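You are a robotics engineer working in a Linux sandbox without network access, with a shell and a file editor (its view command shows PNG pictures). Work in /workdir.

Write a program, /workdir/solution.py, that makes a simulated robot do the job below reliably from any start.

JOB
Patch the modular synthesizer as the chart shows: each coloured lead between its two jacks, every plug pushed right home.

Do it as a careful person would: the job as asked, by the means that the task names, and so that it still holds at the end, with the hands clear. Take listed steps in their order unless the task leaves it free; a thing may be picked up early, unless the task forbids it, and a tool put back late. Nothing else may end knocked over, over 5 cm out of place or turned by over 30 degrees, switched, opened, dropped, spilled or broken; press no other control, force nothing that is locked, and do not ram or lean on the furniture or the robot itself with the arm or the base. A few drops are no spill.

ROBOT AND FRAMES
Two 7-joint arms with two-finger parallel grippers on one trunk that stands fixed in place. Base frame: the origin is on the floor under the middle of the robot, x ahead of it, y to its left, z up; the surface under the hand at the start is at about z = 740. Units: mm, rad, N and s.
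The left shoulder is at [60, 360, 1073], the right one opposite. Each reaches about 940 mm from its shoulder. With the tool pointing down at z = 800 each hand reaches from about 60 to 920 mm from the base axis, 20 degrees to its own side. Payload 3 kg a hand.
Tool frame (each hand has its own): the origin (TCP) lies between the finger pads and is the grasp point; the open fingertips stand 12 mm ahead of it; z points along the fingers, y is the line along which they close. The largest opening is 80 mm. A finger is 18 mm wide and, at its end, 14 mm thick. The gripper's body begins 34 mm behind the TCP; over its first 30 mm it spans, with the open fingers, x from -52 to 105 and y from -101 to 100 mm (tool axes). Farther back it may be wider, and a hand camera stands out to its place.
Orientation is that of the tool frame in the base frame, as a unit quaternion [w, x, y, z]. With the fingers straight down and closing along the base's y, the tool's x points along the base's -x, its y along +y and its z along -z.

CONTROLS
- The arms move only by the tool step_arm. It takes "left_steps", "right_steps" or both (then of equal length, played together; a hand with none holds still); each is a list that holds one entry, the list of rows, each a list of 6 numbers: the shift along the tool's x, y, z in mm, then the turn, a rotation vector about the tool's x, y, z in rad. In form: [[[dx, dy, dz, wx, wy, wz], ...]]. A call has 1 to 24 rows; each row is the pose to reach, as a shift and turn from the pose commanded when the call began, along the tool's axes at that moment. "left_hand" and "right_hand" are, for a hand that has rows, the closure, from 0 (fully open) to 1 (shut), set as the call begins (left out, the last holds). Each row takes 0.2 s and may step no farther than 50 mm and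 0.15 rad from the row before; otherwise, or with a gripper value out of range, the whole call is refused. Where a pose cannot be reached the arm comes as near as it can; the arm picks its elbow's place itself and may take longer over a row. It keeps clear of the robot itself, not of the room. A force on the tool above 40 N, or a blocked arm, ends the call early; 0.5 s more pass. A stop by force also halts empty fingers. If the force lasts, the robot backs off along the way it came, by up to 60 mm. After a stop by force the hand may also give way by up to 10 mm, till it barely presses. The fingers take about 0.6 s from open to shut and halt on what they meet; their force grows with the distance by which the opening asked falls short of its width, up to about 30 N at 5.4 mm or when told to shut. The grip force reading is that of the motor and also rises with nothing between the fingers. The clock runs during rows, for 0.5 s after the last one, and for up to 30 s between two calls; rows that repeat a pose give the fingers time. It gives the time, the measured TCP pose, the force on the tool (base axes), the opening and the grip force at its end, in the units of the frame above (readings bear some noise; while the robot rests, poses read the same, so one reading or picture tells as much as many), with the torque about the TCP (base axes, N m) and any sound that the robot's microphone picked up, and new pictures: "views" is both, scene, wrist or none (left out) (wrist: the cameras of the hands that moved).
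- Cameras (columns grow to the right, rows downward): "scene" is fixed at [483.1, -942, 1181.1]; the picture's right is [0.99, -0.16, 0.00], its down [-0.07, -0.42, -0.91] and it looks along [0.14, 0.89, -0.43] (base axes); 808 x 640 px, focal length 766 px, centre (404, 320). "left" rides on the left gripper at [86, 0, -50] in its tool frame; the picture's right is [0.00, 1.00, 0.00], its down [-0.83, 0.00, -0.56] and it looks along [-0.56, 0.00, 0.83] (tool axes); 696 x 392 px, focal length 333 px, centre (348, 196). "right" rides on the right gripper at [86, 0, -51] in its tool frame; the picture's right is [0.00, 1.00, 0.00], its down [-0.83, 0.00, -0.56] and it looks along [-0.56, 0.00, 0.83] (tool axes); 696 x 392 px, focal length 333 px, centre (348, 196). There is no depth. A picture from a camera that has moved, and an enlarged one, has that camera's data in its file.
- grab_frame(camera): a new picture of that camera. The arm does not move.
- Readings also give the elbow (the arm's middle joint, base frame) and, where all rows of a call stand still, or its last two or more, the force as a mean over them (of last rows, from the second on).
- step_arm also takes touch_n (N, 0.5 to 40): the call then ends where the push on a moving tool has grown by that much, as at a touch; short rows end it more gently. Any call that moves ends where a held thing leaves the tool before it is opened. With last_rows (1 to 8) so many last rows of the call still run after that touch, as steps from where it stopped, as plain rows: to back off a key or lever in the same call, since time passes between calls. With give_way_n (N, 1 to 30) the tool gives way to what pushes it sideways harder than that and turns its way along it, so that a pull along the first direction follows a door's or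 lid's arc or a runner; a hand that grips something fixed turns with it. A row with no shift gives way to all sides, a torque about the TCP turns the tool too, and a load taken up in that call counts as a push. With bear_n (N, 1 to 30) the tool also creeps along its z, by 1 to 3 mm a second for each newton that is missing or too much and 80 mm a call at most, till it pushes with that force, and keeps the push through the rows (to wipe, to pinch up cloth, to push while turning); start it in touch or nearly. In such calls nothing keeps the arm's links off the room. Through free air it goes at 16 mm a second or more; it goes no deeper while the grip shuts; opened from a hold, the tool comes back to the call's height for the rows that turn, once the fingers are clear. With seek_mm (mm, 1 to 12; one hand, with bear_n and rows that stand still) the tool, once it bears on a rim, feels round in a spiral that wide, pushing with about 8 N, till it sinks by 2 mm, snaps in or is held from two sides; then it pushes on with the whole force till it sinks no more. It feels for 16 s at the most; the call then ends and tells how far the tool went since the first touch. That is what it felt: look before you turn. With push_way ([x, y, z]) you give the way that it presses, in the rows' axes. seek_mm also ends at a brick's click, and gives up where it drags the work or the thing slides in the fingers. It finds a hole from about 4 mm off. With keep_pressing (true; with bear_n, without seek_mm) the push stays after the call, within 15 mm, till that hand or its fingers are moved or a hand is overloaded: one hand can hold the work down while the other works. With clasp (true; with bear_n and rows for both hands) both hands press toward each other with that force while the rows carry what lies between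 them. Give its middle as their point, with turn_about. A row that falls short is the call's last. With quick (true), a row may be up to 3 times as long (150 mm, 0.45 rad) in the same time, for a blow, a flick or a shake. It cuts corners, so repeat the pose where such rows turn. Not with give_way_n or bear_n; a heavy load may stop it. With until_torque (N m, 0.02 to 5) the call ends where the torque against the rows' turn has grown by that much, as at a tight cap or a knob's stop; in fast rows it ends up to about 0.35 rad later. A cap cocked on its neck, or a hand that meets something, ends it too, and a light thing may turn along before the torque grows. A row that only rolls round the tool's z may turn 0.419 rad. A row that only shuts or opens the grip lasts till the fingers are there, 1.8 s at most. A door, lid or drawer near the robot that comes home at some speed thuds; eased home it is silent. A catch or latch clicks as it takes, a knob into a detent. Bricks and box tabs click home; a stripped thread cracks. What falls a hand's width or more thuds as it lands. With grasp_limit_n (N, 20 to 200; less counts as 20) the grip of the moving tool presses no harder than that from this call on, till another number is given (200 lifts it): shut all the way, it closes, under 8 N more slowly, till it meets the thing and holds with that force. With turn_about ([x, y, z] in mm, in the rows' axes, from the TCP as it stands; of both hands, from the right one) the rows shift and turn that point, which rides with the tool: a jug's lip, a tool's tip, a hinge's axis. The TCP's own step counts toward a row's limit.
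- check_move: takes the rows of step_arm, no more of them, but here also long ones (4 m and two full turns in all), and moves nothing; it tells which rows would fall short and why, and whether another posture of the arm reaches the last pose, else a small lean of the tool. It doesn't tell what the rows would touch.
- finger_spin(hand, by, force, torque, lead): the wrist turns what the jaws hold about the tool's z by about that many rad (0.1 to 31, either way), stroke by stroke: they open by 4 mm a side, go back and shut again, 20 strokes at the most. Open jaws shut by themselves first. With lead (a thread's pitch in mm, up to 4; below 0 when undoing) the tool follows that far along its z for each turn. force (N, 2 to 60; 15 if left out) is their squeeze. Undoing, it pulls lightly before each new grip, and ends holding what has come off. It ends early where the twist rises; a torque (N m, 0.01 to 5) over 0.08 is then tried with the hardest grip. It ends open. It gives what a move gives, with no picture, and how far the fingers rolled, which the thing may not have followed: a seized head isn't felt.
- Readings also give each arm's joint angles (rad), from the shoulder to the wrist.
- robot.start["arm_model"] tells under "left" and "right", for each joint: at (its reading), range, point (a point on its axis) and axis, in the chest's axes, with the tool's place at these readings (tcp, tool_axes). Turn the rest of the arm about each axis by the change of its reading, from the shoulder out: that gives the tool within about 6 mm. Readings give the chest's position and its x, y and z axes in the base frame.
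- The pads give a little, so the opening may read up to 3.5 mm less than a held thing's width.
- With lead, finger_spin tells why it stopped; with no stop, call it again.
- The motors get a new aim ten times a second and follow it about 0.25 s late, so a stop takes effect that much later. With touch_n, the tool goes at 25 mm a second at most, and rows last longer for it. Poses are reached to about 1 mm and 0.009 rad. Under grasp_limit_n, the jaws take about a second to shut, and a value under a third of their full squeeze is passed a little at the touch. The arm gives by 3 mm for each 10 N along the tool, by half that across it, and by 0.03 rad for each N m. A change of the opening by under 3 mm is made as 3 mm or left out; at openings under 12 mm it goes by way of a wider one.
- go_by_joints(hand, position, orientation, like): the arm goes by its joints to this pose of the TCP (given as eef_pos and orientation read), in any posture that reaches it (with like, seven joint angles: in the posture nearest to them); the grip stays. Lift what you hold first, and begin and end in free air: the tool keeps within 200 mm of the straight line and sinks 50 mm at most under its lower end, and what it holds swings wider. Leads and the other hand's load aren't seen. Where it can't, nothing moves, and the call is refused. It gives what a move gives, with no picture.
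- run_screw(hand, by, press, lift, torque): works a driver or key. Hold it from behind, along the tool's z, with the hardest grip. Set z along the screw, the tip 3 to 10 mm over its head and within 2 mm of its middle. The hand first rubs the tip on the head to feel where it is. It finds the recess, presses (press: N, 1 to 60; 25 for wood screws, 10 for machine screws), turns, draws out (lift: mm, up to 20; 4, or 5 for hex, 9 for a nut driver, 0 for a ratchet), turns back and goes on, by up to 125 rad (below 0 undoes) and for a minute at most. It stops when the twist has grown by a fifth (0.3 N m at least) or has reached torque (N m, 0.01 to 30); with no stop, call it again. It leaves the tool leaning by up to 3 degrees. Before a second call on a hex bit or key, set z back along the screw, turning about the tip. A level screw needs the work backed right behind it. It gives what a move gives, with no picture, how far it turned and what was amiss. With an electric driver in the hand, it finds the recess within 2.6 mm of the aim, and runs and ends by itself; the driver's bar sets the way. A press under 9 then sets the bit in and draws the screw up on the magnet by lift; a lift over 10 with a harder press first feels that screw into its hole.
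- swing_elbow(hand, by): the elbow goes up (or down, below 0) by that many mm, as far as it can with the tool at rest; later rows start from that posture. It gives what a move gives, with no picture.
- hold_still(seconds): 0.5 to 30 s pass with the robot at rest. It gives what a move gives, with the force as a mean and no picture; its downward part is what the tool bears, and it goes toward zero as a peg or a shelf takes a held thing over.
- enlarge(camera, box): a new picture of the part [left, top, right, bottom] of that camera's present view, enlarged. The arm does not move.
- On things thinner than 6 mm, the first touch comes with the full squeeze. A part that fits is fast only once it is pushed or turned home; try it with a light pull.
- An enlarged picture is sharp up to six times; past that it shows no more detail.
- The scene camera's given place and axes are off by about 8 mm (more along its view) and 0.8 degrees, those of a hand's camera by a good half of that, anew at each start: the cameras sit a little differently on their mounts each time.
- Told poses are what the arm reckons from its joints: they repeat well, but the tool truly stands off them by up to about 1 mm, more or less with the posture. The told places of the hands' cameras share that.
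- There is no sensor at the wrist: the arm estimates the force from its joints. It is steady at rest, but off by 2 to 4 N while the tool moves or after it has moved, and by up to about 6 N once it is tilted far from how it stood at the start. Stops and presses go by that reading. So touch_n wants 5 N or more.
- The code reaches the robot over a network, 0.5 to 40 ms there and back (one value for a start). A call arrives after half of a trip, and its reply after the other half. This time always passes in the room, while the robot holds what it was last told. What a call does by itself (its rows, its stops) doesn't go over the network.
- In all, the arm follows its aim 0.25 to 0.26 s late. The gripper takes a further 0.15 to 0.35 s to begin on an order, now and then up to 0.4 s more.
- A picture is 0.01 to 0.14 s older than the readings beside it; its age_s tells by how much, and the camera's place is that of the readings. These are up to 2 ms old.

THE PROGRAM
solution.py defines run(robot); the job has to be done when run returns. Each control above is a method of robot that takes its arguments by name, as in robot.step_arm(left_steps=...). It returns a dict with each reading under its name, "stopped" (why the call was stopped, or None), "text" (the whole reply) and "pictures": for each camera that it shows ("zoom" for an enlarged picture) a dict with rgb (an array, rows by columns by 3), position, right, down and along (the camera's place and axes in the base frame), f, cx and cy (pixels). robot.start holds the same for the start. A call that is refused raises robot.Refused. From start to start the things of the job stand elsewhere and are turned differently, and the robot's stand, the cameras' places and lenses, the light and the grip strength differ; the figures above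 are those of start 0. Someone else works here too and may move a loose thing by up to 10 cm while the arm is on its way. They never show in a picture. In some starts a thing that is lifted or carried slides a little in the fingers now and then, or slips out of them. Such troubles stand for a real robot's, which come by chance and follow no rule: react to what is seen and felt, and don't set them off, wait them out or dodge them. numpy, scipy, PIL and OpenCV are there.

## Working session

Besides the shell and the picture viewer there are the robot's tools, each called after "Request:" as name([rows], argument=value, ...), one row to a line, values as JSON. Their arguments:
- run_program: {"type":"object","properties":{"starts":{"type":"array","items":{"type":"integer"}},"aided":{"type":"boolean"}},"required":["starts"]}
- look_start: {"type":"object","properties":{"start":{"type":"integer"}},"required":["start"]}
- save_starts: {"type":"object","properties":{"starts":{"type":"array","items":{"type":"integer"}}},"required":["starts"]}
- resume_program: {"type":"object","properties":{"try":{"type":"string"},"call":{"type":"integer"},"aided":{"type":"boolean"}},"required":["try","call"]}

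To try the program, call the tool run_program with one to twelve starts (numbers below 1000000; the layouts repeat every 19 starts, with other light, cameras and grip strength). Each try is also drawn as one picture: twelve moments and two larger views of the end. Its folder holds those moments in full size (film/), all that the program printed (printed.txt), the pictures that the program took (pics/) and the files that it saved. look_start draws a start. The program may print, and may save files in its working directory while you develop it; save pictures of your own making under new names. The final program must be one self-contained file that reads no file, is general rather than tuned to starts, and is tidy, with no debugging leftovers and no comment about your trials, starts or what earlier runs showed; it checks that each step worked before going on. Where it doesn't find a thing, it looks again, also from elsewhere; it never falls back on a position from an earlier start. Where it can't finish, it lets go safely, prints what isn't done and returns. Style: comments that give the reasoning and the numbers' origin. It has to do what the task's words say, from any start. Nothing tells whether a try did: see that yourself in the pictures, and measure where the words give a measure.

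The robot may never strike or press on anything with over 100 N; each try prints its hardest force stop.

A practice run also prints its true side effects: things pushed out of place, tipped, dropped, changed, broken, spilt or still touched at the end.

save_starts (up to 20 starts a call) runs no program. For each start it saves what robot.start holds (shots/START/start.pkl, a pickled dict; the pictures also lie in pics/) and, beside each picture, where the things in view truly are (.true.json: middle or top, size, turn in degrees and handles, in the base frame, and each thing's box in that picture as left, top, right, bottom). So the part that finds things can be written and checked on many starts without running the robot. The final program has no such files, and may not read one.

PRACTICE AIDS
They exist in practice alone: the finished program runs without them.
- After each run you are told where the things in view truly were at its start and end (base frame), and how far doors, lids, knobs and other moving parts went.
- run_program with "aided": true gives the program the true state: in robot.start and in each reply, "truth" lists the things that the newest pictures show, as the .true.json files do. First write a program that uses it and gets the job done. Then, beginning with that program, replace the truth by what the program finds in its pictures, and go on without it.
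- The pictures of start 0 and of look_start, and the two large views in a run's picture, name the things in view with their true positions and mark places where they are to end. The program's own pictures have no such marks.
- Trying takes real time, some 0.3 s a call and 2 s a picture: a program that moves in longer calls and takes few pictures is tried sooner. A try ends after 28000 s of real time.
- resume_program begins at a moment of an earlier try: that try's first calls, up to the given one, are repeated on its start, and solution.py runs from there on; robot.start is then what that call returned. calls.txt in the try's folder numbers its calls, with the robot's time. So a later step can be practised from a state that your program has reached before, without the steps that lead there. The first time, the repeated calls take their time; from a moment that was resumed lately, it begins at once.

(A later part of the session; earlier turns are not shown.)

```bash
cd /workdir; ls; wc -l src/*.py; cat dev/build.sh; ALL=1 python3 dev/sum.py 021_start29; ls tries 2>/dev/null | tail -5; cat dev/f.sh
```

```text
__pycache__
dev
pics
runs
shots
solution.py
src
start0
   87 src/a_head.py
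   91 src/b_view.py
  168 src/c_panel.py
   67 src/d_chart.py
  182 src/e_plug.py
  256 src/f_hands.py
  137 src/g_scene.py
  822 src/h_job.py
 1810 total
#!/bin/bash
# build.sh [extra files]: solution.py = src + extras; with no extras the log lines are stripped
cd /workdir
if [ $# -eq 0 ]; then cat src/[a-z]_*.py | grep -v '^ *\(log\|snap\)(' > solution.py
else cat src/[a-z]_*.py > solution.py; for f in "$@"; do cat dev/$f.py >> solution.py; done; fi
python3 -m py_compile solution.py && wc -l solution.py
#### 021_start29
r1 c3 orange a7 j- - 
r2 c18 orange a7 j13 L 688 356 745 -88 0 plug  !! orange lead is not where it was
r3 c32 orange a7 j- - 
r4 c46 orange a7 j- - 
END seated [1, 5, 6, 7, 10, 12, 15] real 238 s
f () 
{ 
    awk -v a=$2 -v b=$3 '/^    c[0-9]+ /{n=substr($1,2)+0; if(n>=a&&n<=b)print}' runs/$1/log.txt | sed -E 's/q=\[[^]]*\]//; s/t=[0-9.]+ //; s/\{.(left|right)_hand.: [0-9.]+\}//; s/stopped (in row [0-9]+ )?\((left|right) hand\): //; s/the force on the tool changed by as much as was asked.*/TOUCH/; s/ +/ /g' | cut -c1-120
}
```

```bash
cd /workdir; cat src/h_job.py | head -520
```

```text
# ---------------------------------------------------------------------------- the job

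# The giver's fingers, 18 mm wide, cover this much of a plug's body; the inserter's tips stop
# 4.5 mm short of them, which is more than the two arms' errors together.
GIVER_COVER, FINGER_GAP = 8.5, 4.5
OFFER_TILT = 40.0  # of the offered plug from the vertical: both wrists stay well inside their range
TAKE_LEAN = 10.0  # of the inserter from the plug's axis: keeps its camera off the giver's body
HANG = 345.0  # over the table, a lead held by one plug hangs free
GIVER_SKEWS = (0, 15, -15, 30, -30)  # with more, the plug would end up too far along the pads
HOLD_SKEWS = (0, 20, -20, 40, -40, 55, -55, 68, -68)  # the last takes nearly the full opening
ROUNDS, TRIES_PER_LEAD = 70, 14


def stray(inserter, curl):
    """By how many degrees a lead's second plug comes to lie off the line along which it is trailed.

    The cord keeps about half of the bend in which it lay, and handing it over twists it a little.
    """
    return 12 * SIDE[inserter] - 20 * curl


class Job:
    def __init__(self, robot):
        self.arms = Arms(robot)
        self.panel = self.plan = self.chart = self.scene = None
        self.seated = set()  # the jacks that have their plug
        self.colour = self.holder = self.grasp = None  # the lead in work, who has it, and from where
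        self.freed = set()  # the leads that have been lifted, and so are not under the case
        self.tries = dict.fromkeys(HUES, 0)  # rounds spent on each lead; two do it
        self.curl = dict.fromkeys(HUES, 0)  # to which side each lead was bent when it was taken up
        self.unplugged = dict.fromkeys(HUES, 0)
        self.tight = set()  # the jacks whose plugs would not come out again
        self.missed = []  # the grasps that led to nothing since the last that did
        self.relaid = 0  # how often a lead was laid anew since the last plug went in
        self.chance = np.random.default_rng(0)
        self.doubt = False  # whether a plug that counts as in may not be
        self.checked = False  # whether the last look at the plugs found them all home

    # ------------------------------------------------------------------------ looking

    def look_from(self, place, yaw, lean, panel=None):
        """Both hands look from one pose, mirrored, if they reach it; yaw turns the camera outward."""
        origin, axes = (panel.origin, panel.axes) if panel else (np.zeros(3), np.eye(3))
        goals = {hand: (origin + axes @ np.multiply(place, [1, SIDE[hand], 1]),
                        axes @ upright(-SIDE[hand] * yaw, lean)) for hand in HANDS}
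        goals = {hand: goal for hand, goal in goals.items() if self.arms.spare_reach(hand, *goal) > 0}
        if goals:
            self.arms.move(goals, 230, opening=0)  # shut fingers hide least
        return [self.arms.look(hand) for hand in goals]

    def find_panel(self):
        """Find the jacks' pattern, then fit it and the cameras' mounts from nearer by."""
        arms, z = self.arms, TABLE_Z + CASE_HEIGHT
        rings = np.empty((0, 3))
        for place, lean in (((680, 200, 1030), 34), ((660, 150, 980), 10), ((540, 150, 980), 25),
                            ((720, 250, 980), 10)):
            for view in self.look_from(place, 0, lean):
                arms.gain[view.hand] = arms.gain[view.hand] * white_balance(view.rgb)
                rings = np.vstack([rings, find_rings(view, z, (400, 950), (-450, 450))])
            panel = match_panel(rings, z)
            if panel:
                break
        else:
            raise Trouble("the synthesizer was not found")
        # Different turns and leans are what tell a camera's mounting error from the panel's place.
        views = [view for pose in (((-40, 160, 110), 0, -10), ((10, 160, 130), 0, 30),
                                   ((10, 160, 120), 85, 10), ((10, 160, 140), 170, 30),
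                                   ((30, 170, 110), 170, -5))
                 for view in self.look_from(*pose, panel)]
        for _ in range(2):  # with the mounts roughly known, rings farther off are recognised too
            panel, mounts, misfit = calibrate(views, panel)
        if misfit > 0.5:  # pixels
            raise Trouble("the pictures of the panel do not agree")
        self.panel, self.plan, arms.mount = panel, panel_plan(views, panel), mounts

    def find_chart(self):
        """Read the chart: a reading with every colour stands, any other must come out twice."""
        readings = []
        for place, lean in (((-130, 160, 390), -22), ((-130, 200, 330), -30), ((-60, 150, 350), -15)):
            for view in self.look_from(place, 5, lean, self.panel):
                tiles = [self.arms.enlarge(view.hand, (column, 225), 278) for column in (170, 348, 526)]
                chart = read_chart(tiles)
                if chart and (len(chart) == len(HUES) or chart in readings):
                    self.chart = chart
                    return
                readings.append(chart)
        raise Trouble("the chart could not be read")

    def survey(self, colours):
        """Look over the table, from more and more places until each lead has shown a plug."""
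        arms, views = self.arms, []
        x = np.clip(self.panel.origin[0] - 50, 560, 680)
        for number, pose in enumerate((((x, 260, 1050), 0, 34), ((620, 260, 1050), 0, 0),
                                       ((440, 160, 1050), 0, 34), ((640, 330, 1000), 80, 25))):
            views += self.look_from(*pose)
            if number == 0:
                self.panel = track_panel(views, self.panel, self.plan)
                if self.scene is None:
                    arms.wall = find_wall(views[0], self.panel.table)
            begun = [colour for colour in self.chart if self.anchor(colour) is not None]
            self.scene = Scene(views, self.panel, begun)
            shown = [len(self.scene.plugs(colour)) for colour in colours]
            wanted = [len(self.open_jacks(colour)) if number == 0 else 1 for colour in colours]
            if np.all(np.array(shown) >= wanted):
                break

    # ------------------------------------------------------------------------ planning

    def open_jacks(self, colour):
        return [jack for jack in self.chart[colour] if jack not in self.seated]

    def anchor(self, colour):
        """The jack that holds one plug of this lead, or None."""
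        return next((jack for jack in self.chart[colour] if jack in self.seated), None)

    def pinned(self, colour):
        return colour not in self.freed and self.scene.meets_case(colour)

    def whim(self, colour):
        """A random cost for a lead that resists, so that one vain choice is not made for ever."""
        return self.chance.random() * np.clip(self.tries[colour] - 2, 0, 3)

    def clear(self, place, axes, gap=7):
        """Whether a hand on the table keeps off the wall, the case and the plugs that are in."""
        panel = self.panel
        if place[1] > self.arms.wall - 125:  # the forearm bulges that far
            return False
        if place[2] > panel.z and panel.distance(place) < 0:
            return panel.local(place)[0] < KNOBS_X - 30
        points = place + UNDERSIDE @ axes.T
        low = points[points[:, 2] < panel.z + BODY + SLEEVE + 10]
        return (np.all(panel.distance(points[points[:, 2] < panel.z + 7]) > gap)
                and all(np.all(np.linalg.norm((low - panel.jacks[jack])[:, :2], axis=1) > gap + BODY_RADIUS)
                        for jack in self.seated))

    def grasp_cost(self, colour, grasp):
        """The lower the better; infinite if the hand can't get there."""
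        above = grasp.place + 80 * UP
        if (min(self.arms.spare_reach(grasp.hand, place, grasp.axes) for place in (grasp.place, above)) < 5
                or not self.clear(grasp.place, grasp.axes)):
            return np.inf
        crowded = np.clip(6 - self.scene.room(colour, grasp.footprint()), 0, 4)
        crowded += 6 * self.scene.in_own_way(colour, grasp)
        missed = sum(np.linalg.norm(grasp.point - other.point) < 30 and grasp.back == other.back
                     for other in self.missed)
        cramped = max(grasp.place[1] - self.arms.wall + 180, -SIDE[grasp.hand] * grasp.place[1] - 60, 0)
        return abs(grasp.skew) / 20 + crowded + 3 * missed + cramped / 100

    def insertion_axes(self, hand, jack, cord_heading, way, spare=0):
        """How the hand best stands over a jack with the plug upright, or None if it can't.

        The cord leaves the fingers on the side away from the camera and should point to where the
        rest of the lead is. way is the plug's axis in the tool.
        """
        sine = np.cross(way, UP)
        lean = from_rotvec(unit(sine) * np.arcsin(np.linalg.norm(sine)))
        place = self.panel.jacks[jack] + 25 * UP
        best = (np.inf, None)
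        for yaw in range(-180, 180, 10):
            axes = upright(yaw) @ lean
            twist = self.arms.attitude(hand, place, axes)[1]
            if self.arms.spare_reach(hand, place, axes) > spare and abs(twist - cord_heading) < best[0]:
                best = (abs(twist - cord_heading), axes)
        return best[1]

    def cord_heading(self, hand, jack, anchor):
        """Where a plug's cord should point: to the robot, or a little in front of the other plug."""
        if anchor is None:
            return -SIDE[hand] * 180
        toward = heading(self.panel.jacks[anchor] - self.panel.jacks[jack])
        return toward + 30 * np.sign(toward)

    def best_way(self, colour, plugs, jacks, anchor):
        """The cheapest (cost, grasp, jack) that brings one of the plugs into one of the jacks."""
        best = (np.inf, None, None)
        for inserter, jack in itertools.product(HANDS, jacks):
            # The plug sits aslant in the hand, which adds reach; count on 7 of the 10 degrees.
            tight, too_far = (self.insertion_axes(inserter, jack, 0, turn("y", -lean)[:, 2], 5) is None
                              for lean in (0, 7))
            if too_far:
                continue
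            # Working from the inserter's own side across, the cord trails behind its hand. And
            # from the front row, a first plug leaves more cord to reach the open table.
            other, = set(self.chart[colour]) - {jack}
            outward = SIDE[inserter] * (JACK_XY[jack, 1] - JACK_XY[other, 1]) > 0
            awkward = (1.5 * tight + 0.5 * (outward != (anchor is None)) + 0.5 * self.whim(colour)
                       + 0.3 * (anchor is None and JACK_XY[jack, 0] > 0))
            for plug, skew in itertools.product(plugs, GIVER_SKEWS):
                floor = self.panel.floor(plug.front)
                grasp = PlugGrasp(OTHER[inserter], plug, GIVER_COVER - 9, 1, skew, floor)
                cost = self.grasp_cost(colour, grasp) + awkward + 1 - plug.match
                if anchor is None:
                    cost += abs(stray(inserter, self.scene.curl(colour, plug))) / 40
                best = min(best, (cost, grasp, jack), key=lambda way: way[0])
        return best

    def best_hold(self, colour):
        """The cheapest (cost, grasp) that gets hold of the lead at all, by a plug or by its cord."""
        grasps = [PlugGrasp(hand, plug, BODY / 2, facing, skew, self.panel.floor(plug.front))
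                  for plug in self.scene.plugs(colour) for hand in HANDS for facing in (1, -1)
                  for skew in HOLD_SKEWS]
        best = min(((self.grasp_cost(colour, grasp), grasp) for grasp in grasps),
                   key=lambda hold: hold[0], default=(np.inf, None))
        plugs, anchored = self.scene.plugs(colour), self.anchor(colour) is not None
        if best[0] < 2 or (anchored and not plugs):
            return best
        for points in [self.scene.on_table[colour]] + [self.scene.on_panel[colour]] * (not anchored):
            for point in points[::len(points) // 60 + 1]:
                stretch, floor = cord_near(points, point), self.panel.floor(point)
                end = min(plugs, key=lambda plug: np.linalg.norm(plug.middle - point), default=None)
                to_end = np.linalg.norm(end.middle - point) if end else 70
                if not stretch or to_end < 30 or (anchored and to_end > 107):
                    continue
                # Held by its middle, a lead would come down with its plugs side by side.
                awkward = 2 + abs(to_end - 70) / 50 + 2 * (floor > self.panel.table)
                for hand, sign, skew in itertools.product(HANDS, (1, -1), HOLD_SKEWS):
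                    grasp = CordGrasp(hand, stretch[0], sign * stretch[1], skew, floor, end)
                    if abs(skew) / 20 + awkward < best[0]:
                        best = min(best, (self.grasp_cost(colour, grasp) + awkward, grasp),
                                   key=lambda hold: hold[0])
        return best

    def landing(self, colour, anchor, hold=None):
        """The best place for a lead's loose plug while its other plug is in the jack anchor.

        There a giver can get it and, if given, the grasp hold can lay it down.
        """
        other, = set(self.chart[colour]) - {anchor}
        best = (np.inf, None)
        for angle in np.arange(-40, 41, 10) + 180 + self.panel.yaw:
            # The cord goes 50 mm up from the plug and 130 down, which leaves this much to lie flat.
            front = self.panel.jacks[anchor] + (215 if hold else 195) * level(angle)
            way = level(angle if hold else angle - 23 * self.curl[colour])
            plug = Plug(at_height(front, self.panel.table + BODY_RADIUS), way)
            line = plug.front - np.arange(-40, 61, 10)[:, None] * way
            cost = (min(self.best_way(colour, [plug], [other], anchor)[0], 9) + self.whim(colour)
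                    + abs(angle - 180 - self.panel.yaw) / 25 - self.scene.room(colour, line) / 10)
            if hold:
                cost += min(self.grasp_cost(colour, hold.moved_to(plug, 0)), 20)
            best = min(best, (cost, plug), key=lambda landing: landing[0])
        return best[1]

    def choose(self, colours):
        """The lead to do next, with (grasp, jack); jack is None if it must be laid anew first.

        Loops hang forward over the front row, so that row is filled first. A lead that lies on the
        panel or under the case goes before all, and one with another lead across its plugs waits.
        """
        plans = []
        for colour in colours:
            anchor = self.anchor(colour)
            cost, grasp, jack = self.best_way(colour, self.scene.plugs(colour),
                                              self.open_jacks(colour), anchor)
            if cost > 2.5:
                hold_cost, hold = self.best_hold(colour)
                hold_cost += 2 * self.relaid
                if hold_cost + 2.5 < cost:
                    cost, grasp, jack = hold_cost + 0.5, hold, None
            if cost > 8 and anchor is not None and anchor not in self.tight:
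                grasp = None
            cost += 1.5 * sum(JACK_XY[jack, 0] > 0 for jack in self.chart[colour])
            cost += 0.7 * max(self.tries[colour] - 2, 0)
            cost -= 6 * self.scene.lies_on_panel(colour) + 2 * self.pinned(colour)
            plans.append((cost, colour, grasp, jack))
        return min(plans, key=lambda plan: plan[0])[1:]

    # ------------------------------------------------------------------------ picking up

    def park(self, hand):
        """Get an empty hand out of the other's way."""
        place = np.array([430, min(self.arms.wall - 170, 440) if hand == "left" else -470, 1150])
        if np.linalg.norm(self.arms.pose(hand)[0] - place) > 20:
            self.arms.unwind(hand, place, upright(0, 10))

    def rise(self, hand, z):
        """Straight up out of whatever is round the fingers, then on to the height z."""
        arms = self.arms
        place = arms.pose(hand)[0]
        arms.go(hand, place + 45 * UP, speed=90)
        arms.go(hand, arms.within_reach(hand, at_height(place, z)), speed=150)

    def aim(self, colour, grasp):
        """Look from both sides of the grasp and correct it: the lead may have been moved meanwhile."""
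        arms, hand, views = self.arms, grasp.hand, []
        for side in (-35, 35):
            place = arms.within_reach(hand, grasp.place + 70 * UP + side * grasp.axes[:, 1], grasp.axes)
            arms.go(hand, place, grasp.axes, opening=grasp.opening)
            views.append(arms.look(hand))
        # Seen from nearer by, the lead may call for a little more or less skew.
        skews = [grasp.skew] + [skew for skew in (GIVER_SKEWS if grasp.giving else HOLD_SKEWS)
                                if 0 < abs(skew - grasp.skew) <= 20]
        if grasp.plug:
            plug = locate_plug(views, colour, grasp.plug, grasp.floor)
            options = [grasp.moved_to(plug, skew) for skew in skews if plug]
            log("    aimed", plug and (plug.front, plug.way * 57, round(plug.match, 2), grasp.hovers))
        else:
            points = [view.on_plane(np.argwhere(view.mask(colour))[:, ::-1], grasp.point[2])
                      for view in views]
            stretch = cord_near(np.vstack(points), grasp.point)
            options = [CordGrasp(hand, stretch[0], grasp.way, skew, grasp.floor, grasp.end)
                       for skew in skews if stretch]
        if not options:
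            raise Trouble(f"the {colour} lead is not where it was")
        for option in options:
            if self.clear(option.place, option.axes, 3) and arms.spare_reach(hand, option.place, option.axes) > -15:
                return option
        raise Trouble(f"the {colour} lead is too close to the case")

    def straddle(self, colour, grasp):
        """Bring the open fingers down, one on each side of the lead.

        If one of them lands on something, as on the lead's other plug, they come down in front of
        the pin instead and slide back along the plug, which pushes its neighbour away.
        """
        arms, hand = self.arms, grasp.hand
        past_pin = grasp.back + PIN + 9 + 8 if grasp.plug else None  # half a finger, and 8 to spare
        for run_up in (0, past_pin, past_pin + 25) if grasp.plug else (0,):
            grasp = self.aim(colour, grasp)
            place = grasp.place + (run_up and run_up * unit(at_height(grasp.plug.way, 0)))
            if not self.clear(place, grasp.axes, 3):
                break
            arms.go(hand, place + 45 * UP, grasp.axes, speed=110, opening=grasp.opening)
            arms.go(hand, place + 15 * UP, speed=80)
            arms.touch_down(hand, place + 1.5 * grasp.hovers * UP)
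            z = arms.pose(hand)[0][2]
            if z < place[2] + 2.4:  # on a cord it would be 4 mm
                if run_up:
                    arms.go(hand, at_height(place, z + 1.2), speed=25)
                    arms.go(hand, at_height(grasp.place, z + 1.2), speed=30)
                return grasp
        raise Trouble(f"the fingers find no room beside the {colour} lead")

    def pick(self, colour, grasp):
        """Take hold of a lead, and lift it unless its other plug is in. Returns the grasp as made."""
        arms, hand = self.arms, grasp.hand
        self.park(OTHER[hand])
        arms.go(hand, grasp.place + 190 * UP, grasp.axes)  # over the loops that stand on the panel
        self.missed.append(grasp)
        grasp = self.straddle(colour, grasp)
        width = arms.grip(hand, 0)
        if not (8.5 if grasp.plug else 0.7) < width < 12.5:
            arms.grip(hand, grasp.opening)
            raise Trouble(f"the fingers closed to {width:.1f} mm, which is not the {colour} lead")
        self.holder, self.grasp = hand, grasp
        if self.pinned(colour) and grasp.floor < self.panel.z - 10:
            self.draw_out(colour, grasp)
        self.freed.add(colour)
        if self.anchor(colour) is None:
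            self.lift(hand)
        return grasp

    def holding_spot(self, hand, beside):
        """Where a hand can press the case down, a hand's breadth from the other, which is at beside.

        That is behind the jacks or between their rows, on a seam of the 68 mm modules.
        """
        panel = self.panel
        for x, y in itertools.product((65, 18), (0, 68, 136)):
            spot = panel.origin + panel.axes @ [x, SIDE[hand] * y, FINGERTIP]
            if (SIDE[hand] * (spot[1] - beside[1]) > 200
                    and self.arms.spare_reach(hand, spot, upright(panel.yaw)) > 10
                    and all(np.linalg.norm(spot - panel.jacks[jack]) > 34 for jack in self.seated)):
                return spot
        return None

    def hold_case(self, hand, spot):
        """Press the case down with 14 N, which is nearly three times what a cord drags it with."""
        arms, axes = self.arms, upright(self.panel.yaw)
        if np.linalg.norm(arms.pose(hand)[0] - spot) > 30:
            arms.go(hand, arms.within_reach(hand, spot + 150 * UP, axes), axes, opening=14)
        for _ in range(3):
            arms.go(hand, spot + 12 * UP, speed=90)
            unloaded = arms.force(hand)
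            arms.touch_down(hand, spot)
            arms.press(hand, 14, 6, unloaded)
            if arms.force(hand)[2] > unloaded[2] + 9:
                return
        raise Trouble("the case could not be held down")

    def way_out(self, grasp):
        """Where to pull a lead to from under the case: low and along its plug, as across it slips."""
        hand, start = grasp.hand, grasp.place + 14 * UP  # over the other leads' plugs
        away = heading(grasp.way) if grasp.plug and grasp.way[0] < 0 else 180
        best = (-np.inf, start)
        for swerve in (0, 15, -15, 30, -30, 50, -50):
            # Pulled by one end, a loop 130 mm deep needs twice that.
            for length in range(20, 261, 20):
                place = start + length * level(away + swerve)
                if not (self.clear(place, grasp.axes) and place[0] > 260
                        and min(SIDE[hand] * start[1] - 20, 40) < SIDE[hand] * place[1] < 520
                        and self.arms.spare_reach(hand, place, grasp.axes) > -30):
                    break
                best = max(best, (length - abs(swerve), place), key=lambda pull: pull[0])
        return best[1]

    def draw_out(self, colour, grasp):
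        """Draw a lead out from under the case and up. The case rolls on it unless it is held."""
        arms, hand, helper = self.arms, grasp.hand, OTHER[grasp.hand]
        unloaded, spot, jolted = arms.force(hand), self.holding_spot(helper, grasp.place), True
        out = self.way_out(grasp)
        goals = [(grasp.place + 14 * UP, 60), (out, 90), (self.above(hand, out), 150)]
        for _ in range(7):
            if spot is not None and jolted:
                self.hold_case(helper, spot)
            # The case rocks on the cord, and a jolt ends both the pull and the hold.
            jolted = arms.go(hand, goals[0][0], speed=goals[0][1], pressing=True)
            goals = goals if jolted else goals[1:]
            if not goals:
                break
        if goals or arms.force(hand)[2] < unloaded[2] - 7:
            raise Trouble(f"the {colour} lead is caught under the case")
        self.withdraw(helper)

    def above(self, hand, place):
        """Where a lead that is taken up at this place hangs free."""
        y = SIDE[hand] * np.clip(SIDE[hand] * place[1], -80, 450)
        return self.arms.within_reach(hand, (max(place[0], 420), y, self.panel.table + HANG))

    def lift(self, hand):
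        """Lift a lead till it hangs free, and bring it in front of the case."""
        place = self.above(hand, self.arms.pose(hand)[0])
        front = np.clip(self.panel.jacks[:, 0].min() - 100, TABLE_FRONT, place[0])
        for goal in (place, (front, *place[1:])):
            if np.linalg.norm(self.arms.pose(hand)[0] - goal) > 10:
                self.arms.go(hand, goal, speed=150)

    def put_down(self, hand, place, axes):
        """Take what the hand holds to this place on the table, and let go of it there."""
        arms, table = self.arms, self.panel.table
        arms.go(hand, at_height(place, min(arms.pose(hand)[0][2], table + 65)), axes, speed=130)
        arms.go(hand, at_height(place, table + 16), speed=25, touch_n=6)
        arms.grip(hand, 30)
        self.holder = None
        if arms.pose(hand)[0][2] > table + 25:
            # The plug stands between the fingers. Going straight up, they could hook its cord.
            place = place - [50, 0, 0]
            arms.go(hand, at_height(place, table + 45), speed=80, opening=60)
        arms.go(hand, at_height(place, table + 220))

    def lay_out(self, hand, colour):
        """Lay the lead across the free table in front of the case, its far plug toward a giver."""
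        xs = np.maximum(self.panel.jacks[:, 0].min() - [160, 130, 190, 220], TABLE_FRONT + 70)
        lines = [np.linspace([x, -80 * SIDE[hand], 0], [x, 220 * SIDE[hand], 0], 16) for x in xs]
        line = max(lines, key=lambda line: self.scene.room(colour, line))
        if SIDE[hand] * self.panel.jacks[list(self.chart[colour]), 1].sum() < 0:
            line = line[::-1]  # this hand will be the giver
        self.arms.unwind(hand, at_height(line[0], self.panel.table + HANG), upright(0))
        self.put_down(hand, line[-1], upright(0))

    def drag_out(self, colour, grasp):
        """Lay the loose plug of a lead whose other plug is in where a giver gets it."""
        laid = grasp.moved_to(self.landing(colour, self.anchor(colour), grasp), 0)
        self.arms.go(grasp.hand, grasp.place + 55 * UP, speed=100)
        self.put_down(grasp.hand, laid.place, laid.axes)

    def along_case(self, colour):
        """The sleeve of a loose plug that lies close in front of the case, in the panel's axes."""
        for plug in self.scene.plugs(colour):
            x, y, z = self.panel.local(plug.front - (BODY + SLEEVE / 2) * plug.way)
            if z < 0 and -80 < x - CASE_X[0] < 0 and abs(y) < CASE_Y + 40:
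                return x, y
        return None

    def rake(self, x, y):
        """Sweep a plug away from the case with shut fingers, where open ones have no room."""
        arms, panel = self.arms, self.panel
        # Leaning back, the gripper's body stays off the case and its camera off the table.
        axes = upright(panel.yaw, -15)
        place = panel.origin + panel.axes @ [min(x + 16, CASE_X[0] - 24), y, 0]
        place = at_height(place, panel.table + FINGERTIP + 2)
        hand = "left" if place[1] > 0 else "right"
        self.park(OTHER[hand])
        arms.go(hand, place + [-20, 0, 170], axes, opening=0)
        arms.go(hand, place + 70 * UP, speed=90)
        arms.touch_down(hand, place)
        # If they have come down on the plug, the first stretch rolls it out from under them.
        for length in (25, 60):
            arms.go(hand, arms.pose(hand)[0] - length * panel.axes[:, 0], speed=25, touch_n=9)
            arms.go(hand, at_height(arms.pose(hand)[0], place[2] + 1), speed=10, touch_n=6)
        self.rise(hand, panel.z + 195)

    # ------------------------------------------------------------------------ handing over

    def hand_over(self, giver, colour):
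        """The other hand takes the plug from behind. Returns its pose in that hand."""
        arms, inserter, anchor = self.arms, OTHER[giver], self.anchor(colour)
        if anchor is None:
            point = np.array([min(self.panel.origin[0] - 130, 540), 0.0, self.panel.table + HANG])
        else:
            # In front of the plug that is in, and near enough for the cord to stay slack.
            point = self.panel.origin + self.panel.axes @ [-115, JACK_XY[anchor, 1] + 40 * SIDE[giver], 140]
            point[1] = SIDE[giver] * min(SIDE[giver] * point[1], 100)
            arms.go(giver, arms.pose(giver)[0] + [15, 0, 130], speed=150)
        outward = SIDE[giver] * unit(np.cross(UP, point))  # square to the way from the trunk
        sine, cosine = np.sin(np.radians(OFFER_TILT)), np.cos(np.radians(OFFER_TILT))
        way, normal = outward * sine - UP * cosine, outward * cosine + UP * sine
        offer = np.stack([way, np.cross(way, normal), -normal], 1)
        take = np.stack([normal, np.cross(way, normal), way], 1) @ turn("y", TAKE_LEAN)
        meant = np.array([GIVER_COVER - 9, 0, FINGERTIP - BODY_RADIUS])  # the plug's front, in the giver
        arms.unwind(giver, point - offer @ meant, offer)
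        offered = arms.pose(giver)
        expected = Plug(meant, [1, 0, 0]).carried_by(offered)

        # Two views with one orientation: what is left of the mount's error then nearly cancels.
        views = []
        for side in (-100, 100):
            arms.go(inserter, expected.front + take @ [0, side * np.sign(take[0, 1]), -125], take, opening=32)
            views.append(arms.look(inserter, expected.middle, 90))

        def doubts(plug):  # the jaws centre the plug; it can only slide or swing between them
            seen = plug.seen_from(offered)
            return [*(seen.front - meant) / [8, 2.5, 4], *seen.way[1:] / [0.05, 0.25]]

        guesses = [Plug(meant + [slid, 0, 0], [1, 0, swung]).carried_by(offered)
                   for slid in (0, 5, -5) for swung in (0, 0.25)]
        plug = max((fit_plug(views, colour, guess, doubts, 5.0) for guess in guesses),
                   key=lambda plug: plug.match)
        cover = plug.seen_from(offered).front[0] + 9
```

```bash
cd /workdir; sed -n 520,830p src/h_job.py
```

```text
        cover = plug.seen_from(offered).front[0] + 9
        log("    offered", round(plug.match, 2), plug.seen_from(offered).front, plug.seen_from(offered).way * 57)
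        if plug.match < 0.5 or cover > 14.5 or plug.way @ way < np.cos(np.radians(20)):
            raise Trouble(f"the {colour} plug does not sit right in the {giver} hand")

        # The pads then touch the body from 5 mm ahead of the TCP, 7 mm to either side.
        back = max(cover, GIVER_COVER) + FINGER_GAP + 7
        place = plug.front - back * plug.way - 5 * take[:, 2]
        arms.go(inserter, place - 45 * way + 15 * normal)  # from above: the cord droops below
        arms.go(inserter, place - 8 * way + 3 * normal, speed=60)
        arms.go(inserter, place, speed=20, touch_n=8)
        held = plug.seen_from(arms.pose(inserter))
        width = arms.grip(inserter, 0)
        if not 8.5 < width < 12.0 or held.front[2] > 31:
            arms.grip(inserter, 32)
            arms.go(inserter, place - 100 * way)
            raise Trouble(f"the {inserter} hand did not get the {colour} plug")
        self.holder = inserter
        arms.grip(giver, 30)
        arms.go(giver, arms.pose(giver)[0] + 100 * normal + 50 * way, speed=120)
        self.park(giver)
        return Plug(held.front * [1, 0, 1], held.way * [1, 0, 1])

    # ------------------------------------------------------------------------ plugging in

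    def trail(self, hand, colour, jack, held):
        """Bring the first plug over its jack so that the second lies down where a giver gets it."""
        arms, target = self.arms, self.panel.jacks[jack]
        aim = wrap(heading(self.landing(colour, jack).front - target) - 180)
        aim = np.clip(aim - stray(hand, self.curl[colour]), -50, 50)
        twist = -SIDE[hand] * 180 + aim + 15 * (self.whim(colour) - self.whim(colour))
        way, axes = level(180 + aim), self.insertion_axes(hand, jack, twist, held.way)
        if axes is None:
            raise Trouble(f"the {hand} hand can't reach the {colour} jack")
        # Set down farther out than the cord reaches, the second plug is dragged the last bit.
        for ahead in range(290, 190, -10):
            start = at_height(target + ahead * way, self.panel.table + HANG)
            if (start[0] > TABLE_FRONT and start[1] < arms.wall - 170
                    and SIDE[hand] * start[1] > -170 and arms.spare_reach(hand, start, axes) > 0):
                break
        arms.go(hand, start, axes, speed=150)
        arms.go(hand, start - 60 * UP - 10 * way, speed=100)
        arms.go(hand, start - 170 * UP - 120 * way, speed=110)
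        return axes

    def see_held(self, view, colour, held):
        """The plug's pose in the hand. The jaws centre it; it can only slide or swing between them."""
        def doubts(plug):
            seen = plug.seen_from(view.tool)
            shift = seen.middle - held.middle
            slid = shift @ held.way
            return [slid / 4, *(shift - slid * held.way) / 0.7, *(seen.way - held.way) / 0.05]

        guesses = [Plug(held.front + slid * held.way, held.way) for slid in (0, 4, -4)]
        plug = max((fit_plug([view], colour, guess.carried_by(view.tool), doubts) for guess in guesses),
                   key=lambda plug: plug.match)
        if plug.match < 0.4 and self.arms.opening(view.hand) < 8:
            raise Trouble(f"the {colour} plug is no longer in the hand")
        return plug.seen_from(view.tool) if plug.match > 0.4 else held

    def see_jack(self, view, jack):
        """The jack's place by its own ring, else by the rings round it, else by the panel's fit."""
        jacks = self.panel.jacks
        sighted = {index: pixel for index, pixel in zip(*sight_jacks(view, self.panel))
                   if index not in self.seated}
        offsets = {index: view.on_plane(pixel, self.panel.z) - jacks[index] for index, pixel in sighted.items()}
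        return jacks[jack] + offsets.get(jack, np.median(list(offsets.values()) or [0.0], axis=0))

    def insert(self, hand, colour, jack, held, axes):
        arms = self.arms
        arms.go(hand, self.panel.jacks[jack] + 70 * UP - axes @ held.tip, axes, speed=110)  # over the plugs
        panel, self.panel = self.panel, track_panel([arms.look(hand)], self.panel, self.plan)
        target, snaps = self.panel.jacks[jack], arms.count("snap")
        if self.panel is not panel:
            arms.go(hand, target + 70 * UP - axes @ held.tip, speed=80)
        for attempt in range(3):
            arms.go(hand, target + 16 * UP - axes @ held.tip, axes, speed=80)
            view = arms.look(hand, target + 15 * UP, 130)
            held, target = self.see_held(view, colour, held), self.see_jack(view, jack)
            now = arms.pose(hand)[1]
            arms.go(hand, target + 3 * UP - now @ held.tip, speed=40)
            arms.call("step_arm", **{hand + "_steps": [[[0.0] * 6] * 4]}, bear_n=12,
                      seek_mm=4 + attempt, push_way=(-UP @ now).tolist())
            view = arms.look(hand, target + 10 * UP, 80)
            held = self.see_held(view, colour, held)
            miss = held.carried_by(view.tool).tip - target
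            log("    insert", colour, jack, "snap", arms.count("snap") > snaps, "proud", round(miss[2] + PIN, 2), "off", miss, "match", round(held.match, 2))
            if arms.count("snap") > snaps or (-PIN - 4 < miss[2] < -2.5 and np.hypot(*miss[:2]) < 4):
                break
            # A pin that seems to be down in the bare panel has swung aside in the fingers.
            if attempt == 2 or miss[2] < -2.5:
                arms.go(hand, arms.pose(hand)[0] + 70 * UP, speed=80)
                raise Trouble(f"the {colour} plug did not go into its jack")
        proud = np.clip(miss[2] + PIN, 0, PIN)
        arms.press(hand, HOME_FORCE if arms.count("snap") > snaps else 24, proud + 3, arms.force(hand))
        arms.grip(hand, 19)
        self.holder = None
        self.seated.add(jack)
        self.relaid = 0
        log("NOTE pressed", arms.count("snap") > snaps)
        if arms.count("snap") == snaps:
            self.doubt = True
            self.press_home(hand, target, min(proud, 5))
        self.rise(hand, self.panel.z + 195)

    def press_home(self, hand, jack_place, proud):
        """Push on a standing plug's shoulder with the fingers shut round its sleeve: that can't slide."""
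        arms = self.arms
        axes = upright(heading(-arms.pose(hand)[1][:, 0]))
        arms.go(hand, jack_place + (max(proud, 0) + BODY + FINGERTIP + 1.5) * UP, axes, speed=60, opening=19)
        unloaded = arms.force(hand)
        arms.grip(hand, 0)
        arms.press(hand, 30, proud + 6, unloaded)
        arms.grip(hand, 19)
        log("NOTE home", arms.heard[-1:])

    def reach_over(self, jack):
        """Bring the nearer hand over a plug that is in, fingers open. Returns it and its axes."""
        arms, target = self.arms, self.panel.jacks[jack]
        hand = "left" if target[1] > 0 else "right"
        axes = self.insertion_axes(hand, jack, -SIDE[hand] * 180, turn("y", -TAKE_LEAN)[:, 2])
        if axes is None:
            raise Trouble("no hand reaches the jack")
        self.park(OTHER[hand])
        arms.go(hand, target + [-30, 0, 170], axes, opening=22)
        arms.go(hand, target + 75 * UP - 5 * axes[:, 2], speed=100)
        return hand, axes

    def unplug(self, colour, jack):
        """Pull a lead's one plug out again and lift the lead. Returns the hand and the plug in it."""
        arms, target = self.arms, self.panel.jacks[jack]
        hand, axes = self.reach_over(jack)
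        place = target + (GIVER_COVER + FINGER_GAP + 7) * UP - 5 * axes[:, 2]
        arms.go(hand, place, speed=25, touch_n=10)
        held = Plug(target, -UP).seen_from(arms.pose(hand))
        self.doubt = True  # till it is known whether the plug is in or out
        if not 8.5 < arms.grip(hand, 0) < 12.5:
            raise Trouble(f"the {colour} plug could not be gripped in its jack")
        # With more than this, the pads slide off the plug and the case begins to lift.
        if arms.go(hand, place + 30 * UP, speed=15, touch_n=16) or arms.opening(hand) < 8.5:
            self.tight.add(jack)
            raise Trouble(f"the {colour} plug sits too tight to be pulled out")
        self.holder, self.doubt = hand, False
        self.seated.discard(jack)
        self.lift(hand)
        return hand, held

    def check_plugs(self):
        """Look at the plugs that are in: from behind, where no cord hangs, then from the front.

        One that is out is to be done again, one that stands proud is pressed home.
        """
        unsure = {jack: colour for colour, pair in self.chart.items() for jack in pair if jack in self.seated}
        proud, places, shown = {}, {}, dict.fromkeys(unsure, 0.0)
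        for pose in (((50, 150, 130), 180, 5), ((-50, 150, 130), 0, 0), ((20, 200, 130), 110, 5)):
            for view in self.look_from(*pose, self.panel) if unsure else ():
                for jack in [jack for jack in unsure if SIDE[view.hand] * JACK_XY[jack, 1] > -30]:
                    colour, place = unsure[jack], self.see_jack(view, jack)
                    close = self.arms.look(view.hand, place + 15 * UP, 90)
                    plug = fit_standing(close, colour, place)
                    axis = place + np.arange(4.0, BODY)[:, None] * UP
                    shown[jack] = max(shown[jack], close.sample(close.mask(colour), axis).mean())
                    log("    check", jack, colour, round(plug.match, 2), plug.front - place, round(shown[jack], 2))
                    if plug.match > 0.6:
                        proud[jack], places[jack] = plug.front[2] - self.panel.z, place
                        del unsure[jack]
        out = {jack for jack in unsure if shown[jack] < 0.4}
        self.seated -= out
        self.doubt = False
        loose = [jack for jack in proud if proud[jack] > 2.0]
        for jack in loose:
            hand = self.reach_over(jack)[0]
            self.press_home(hand, places[jack], proud[jack])
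            self.rise(hand, self.panel.z + 195)
        self.checked = not out and not loose

    # ------------------------------------------------------------------------ the whole

    def advance(self, colours):
        """One round: plug one plug in, or lay one lead where that will be possible."""
        begun = [colour for colour in colours if self.anchor(colour) is not None]
        colours = begun[:1] or colours
        self.survey(colours)
        colour, grasp, jack = self.choose(colours)
        self.colour, anchor = colour, self.anchor(colour)
        self.tries[colour] += 1
        log("ROUND", colour, "anchor", anchor, "jack", jack, grasp and (grasp.hand, grasp.point, round(heading(grasp.way)), grasp.skew, bool(grasp.plug)), "pinned", self.pinned(colour))
        if grasp is None and self.along_case(colour) and (self.relaid < 3 or anchor in self.tight):
            self.relaid += 1
            return self.rake(*self.along_case(colour))
        if grasp is None and (anchor is None or anchor in self.tight):
            raise Trouble(f"the {colour} lead lies nowhere that a hand can take it")
        if grasp is None:
            # The loose plug is out of reach: begin the lead again, every other time from scratch.
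            jack, anchor = anchor, None
            hand, held = self.unplug(colour, jack)
            self.unplugged[colour] += 1
            if self.unplugged[colour] % 2 == 0:
                return self.lay_out(hand, colour)
        else:
            if anchor is None and jack is not None:
                self.curl[colour] = self.scene.curl(colour, grasp.plug)
            grasp = self.pick(colour, grasp)
            if jack is None:
                self.relaid += 1
                return self.lay_out(grasp.hand, colour) if anchor is None else self.drag_out(colour, grasp)
            hand, held = OTHER[grasp.hand], self.hand_over(grasp.hand, colour)
        if anchor is None:
            axes = self.trail(hand, colour, jack, held)
        else:
            axes = self.insertion_axes(hand, jack, self.cord_heading(hand, jack, anchor), held.way)
            if axes is None:
                raise Trouble(f"the {hand} hand can't reach the {colour} jack")
        self.insert(hand, colour, jack, held, axes)

    def withdraw(self, hand):
        """Put down what the hand holds, or just open it, and get it up and out of the way."""
        arms = self.arms
        place, axes = arms.pose(hand)
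        if hand == self.holder and arms.opening(hand) > 0.7:
            anchor = self.anchor(self.colour)
            if anchor is None and self.colour in self.freed:
                self.lift(hand)
                self.lay_out(hand, self.colour)
            elif anchor is None:  # still caught under the case, which any pull would drag along
                self.put_down(hand, place, axes)
            elif hand == self.grasp.hand:  # back the way it came, which untwists the cord
                if place[2] > self.grasp.place[2] + 130:
                    arms.unwind(hand, self.grasp.place + 130 * UP, self.grasp.axes)
                self.put_down(hand, self.grasp.place, self.grasp.axes)
            else:
                arms.go(hand, at_height(place, max(place[2], self.panel.z + 110)), speed=80)
                ahead = -self.panel.axes[:, 0]
                arms.unwind(hand, self.panel.jacks[anchor] + 140 * ahead + 110 * UP, upright(0))
                self.put_down(hand, self.panel.jacks[anchor] + 205 * ahead, upright(0))
        elif place[2] < 1130:
            if arms.opening(hand) > 0.7:
                arms.grip(hand, max(arms.opening(hand), 20))
            back = place - 50 * axes[:, 2]
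            with contextlib.suppress(Trouble):  # at the end of its reach it falls short
                arms.go(hand, back, speed=80)
            arms.go(hand, arms.within_reach(hand, at_height(back, max(place[2] + 30, 1000))))
        self.park(hand)

    def recover(self):
        """Free both hands and park them: the empty one first, as it may be in the other's way."""
        for hand in sorted(HANDS, key=lambda hand: hand == self.holder):
            for _ in range(3):
                try:
                    self.withdraw(hand)
                    break
                except (Trouble, self.arms.robot.Refused) as trouble:
                    log("TROUBLE in recovery", trouble)
                    self.holder = None if hand == self.holder else self.holder
        self.holder = None

    def left_to_do(self):
        return [colour for colour in self.chart if self.open_jacks(colour)]

    def attempt(self, step, *arguments):
        """Do a step and return True, or else say what went wrong and free the hands."""
        try:
            step(*arguments)
            return True
        except (Trouble, self.arms.robot.Refused) as trouble:
            log("TROUBLE", trouble)
            snap("trouble")
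            print(f"Trying anew, as {trouble}.")
            self.recover()
            return False

    def patch(self):
        """Work through the leads, and stop once a look at all plugs finds nothing to put right."""
        for _ in range(ROUNDS):
            colours = [colour for colour in self.left_to_do() if self.tries[colour] < TRIES_PER_LEAD]
            pops = self.arms.count("pop")
            if self.doubt or (not colours and not self.checked):
                self.attempt(self.check_plugs)
            elif not colours:
                return
            else:
                self.checked = False
                if self.attempt(self.advance, colours):
                    self.missed.clear()
            self.doubt |= self.arms.count("pop") > pops

    def run(self):
        for step in (self.find_panel, self.find_chart):
            if not any(self.attempt(step) for _ in range(3)):
                print("Not done: no lead is patched.")
                return
        log("PANEL", self.panel.origin, self.panel.yaw, {h: (m[:3], np.degrees(m[3:])) for h, m in self.arms.mount.items()})
        self.patch()
        self.recover()
        log("WALL", self.arms.wall)
        if self.left_to_do():
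            print(f"Not done: the {' and the '.join(self.left_to_do())} lead.")
        else:
            print("All leads are patched." if self.checked else "Not done: a plug may stand proud.")


def run(robot):
    Job(robot).run()
```

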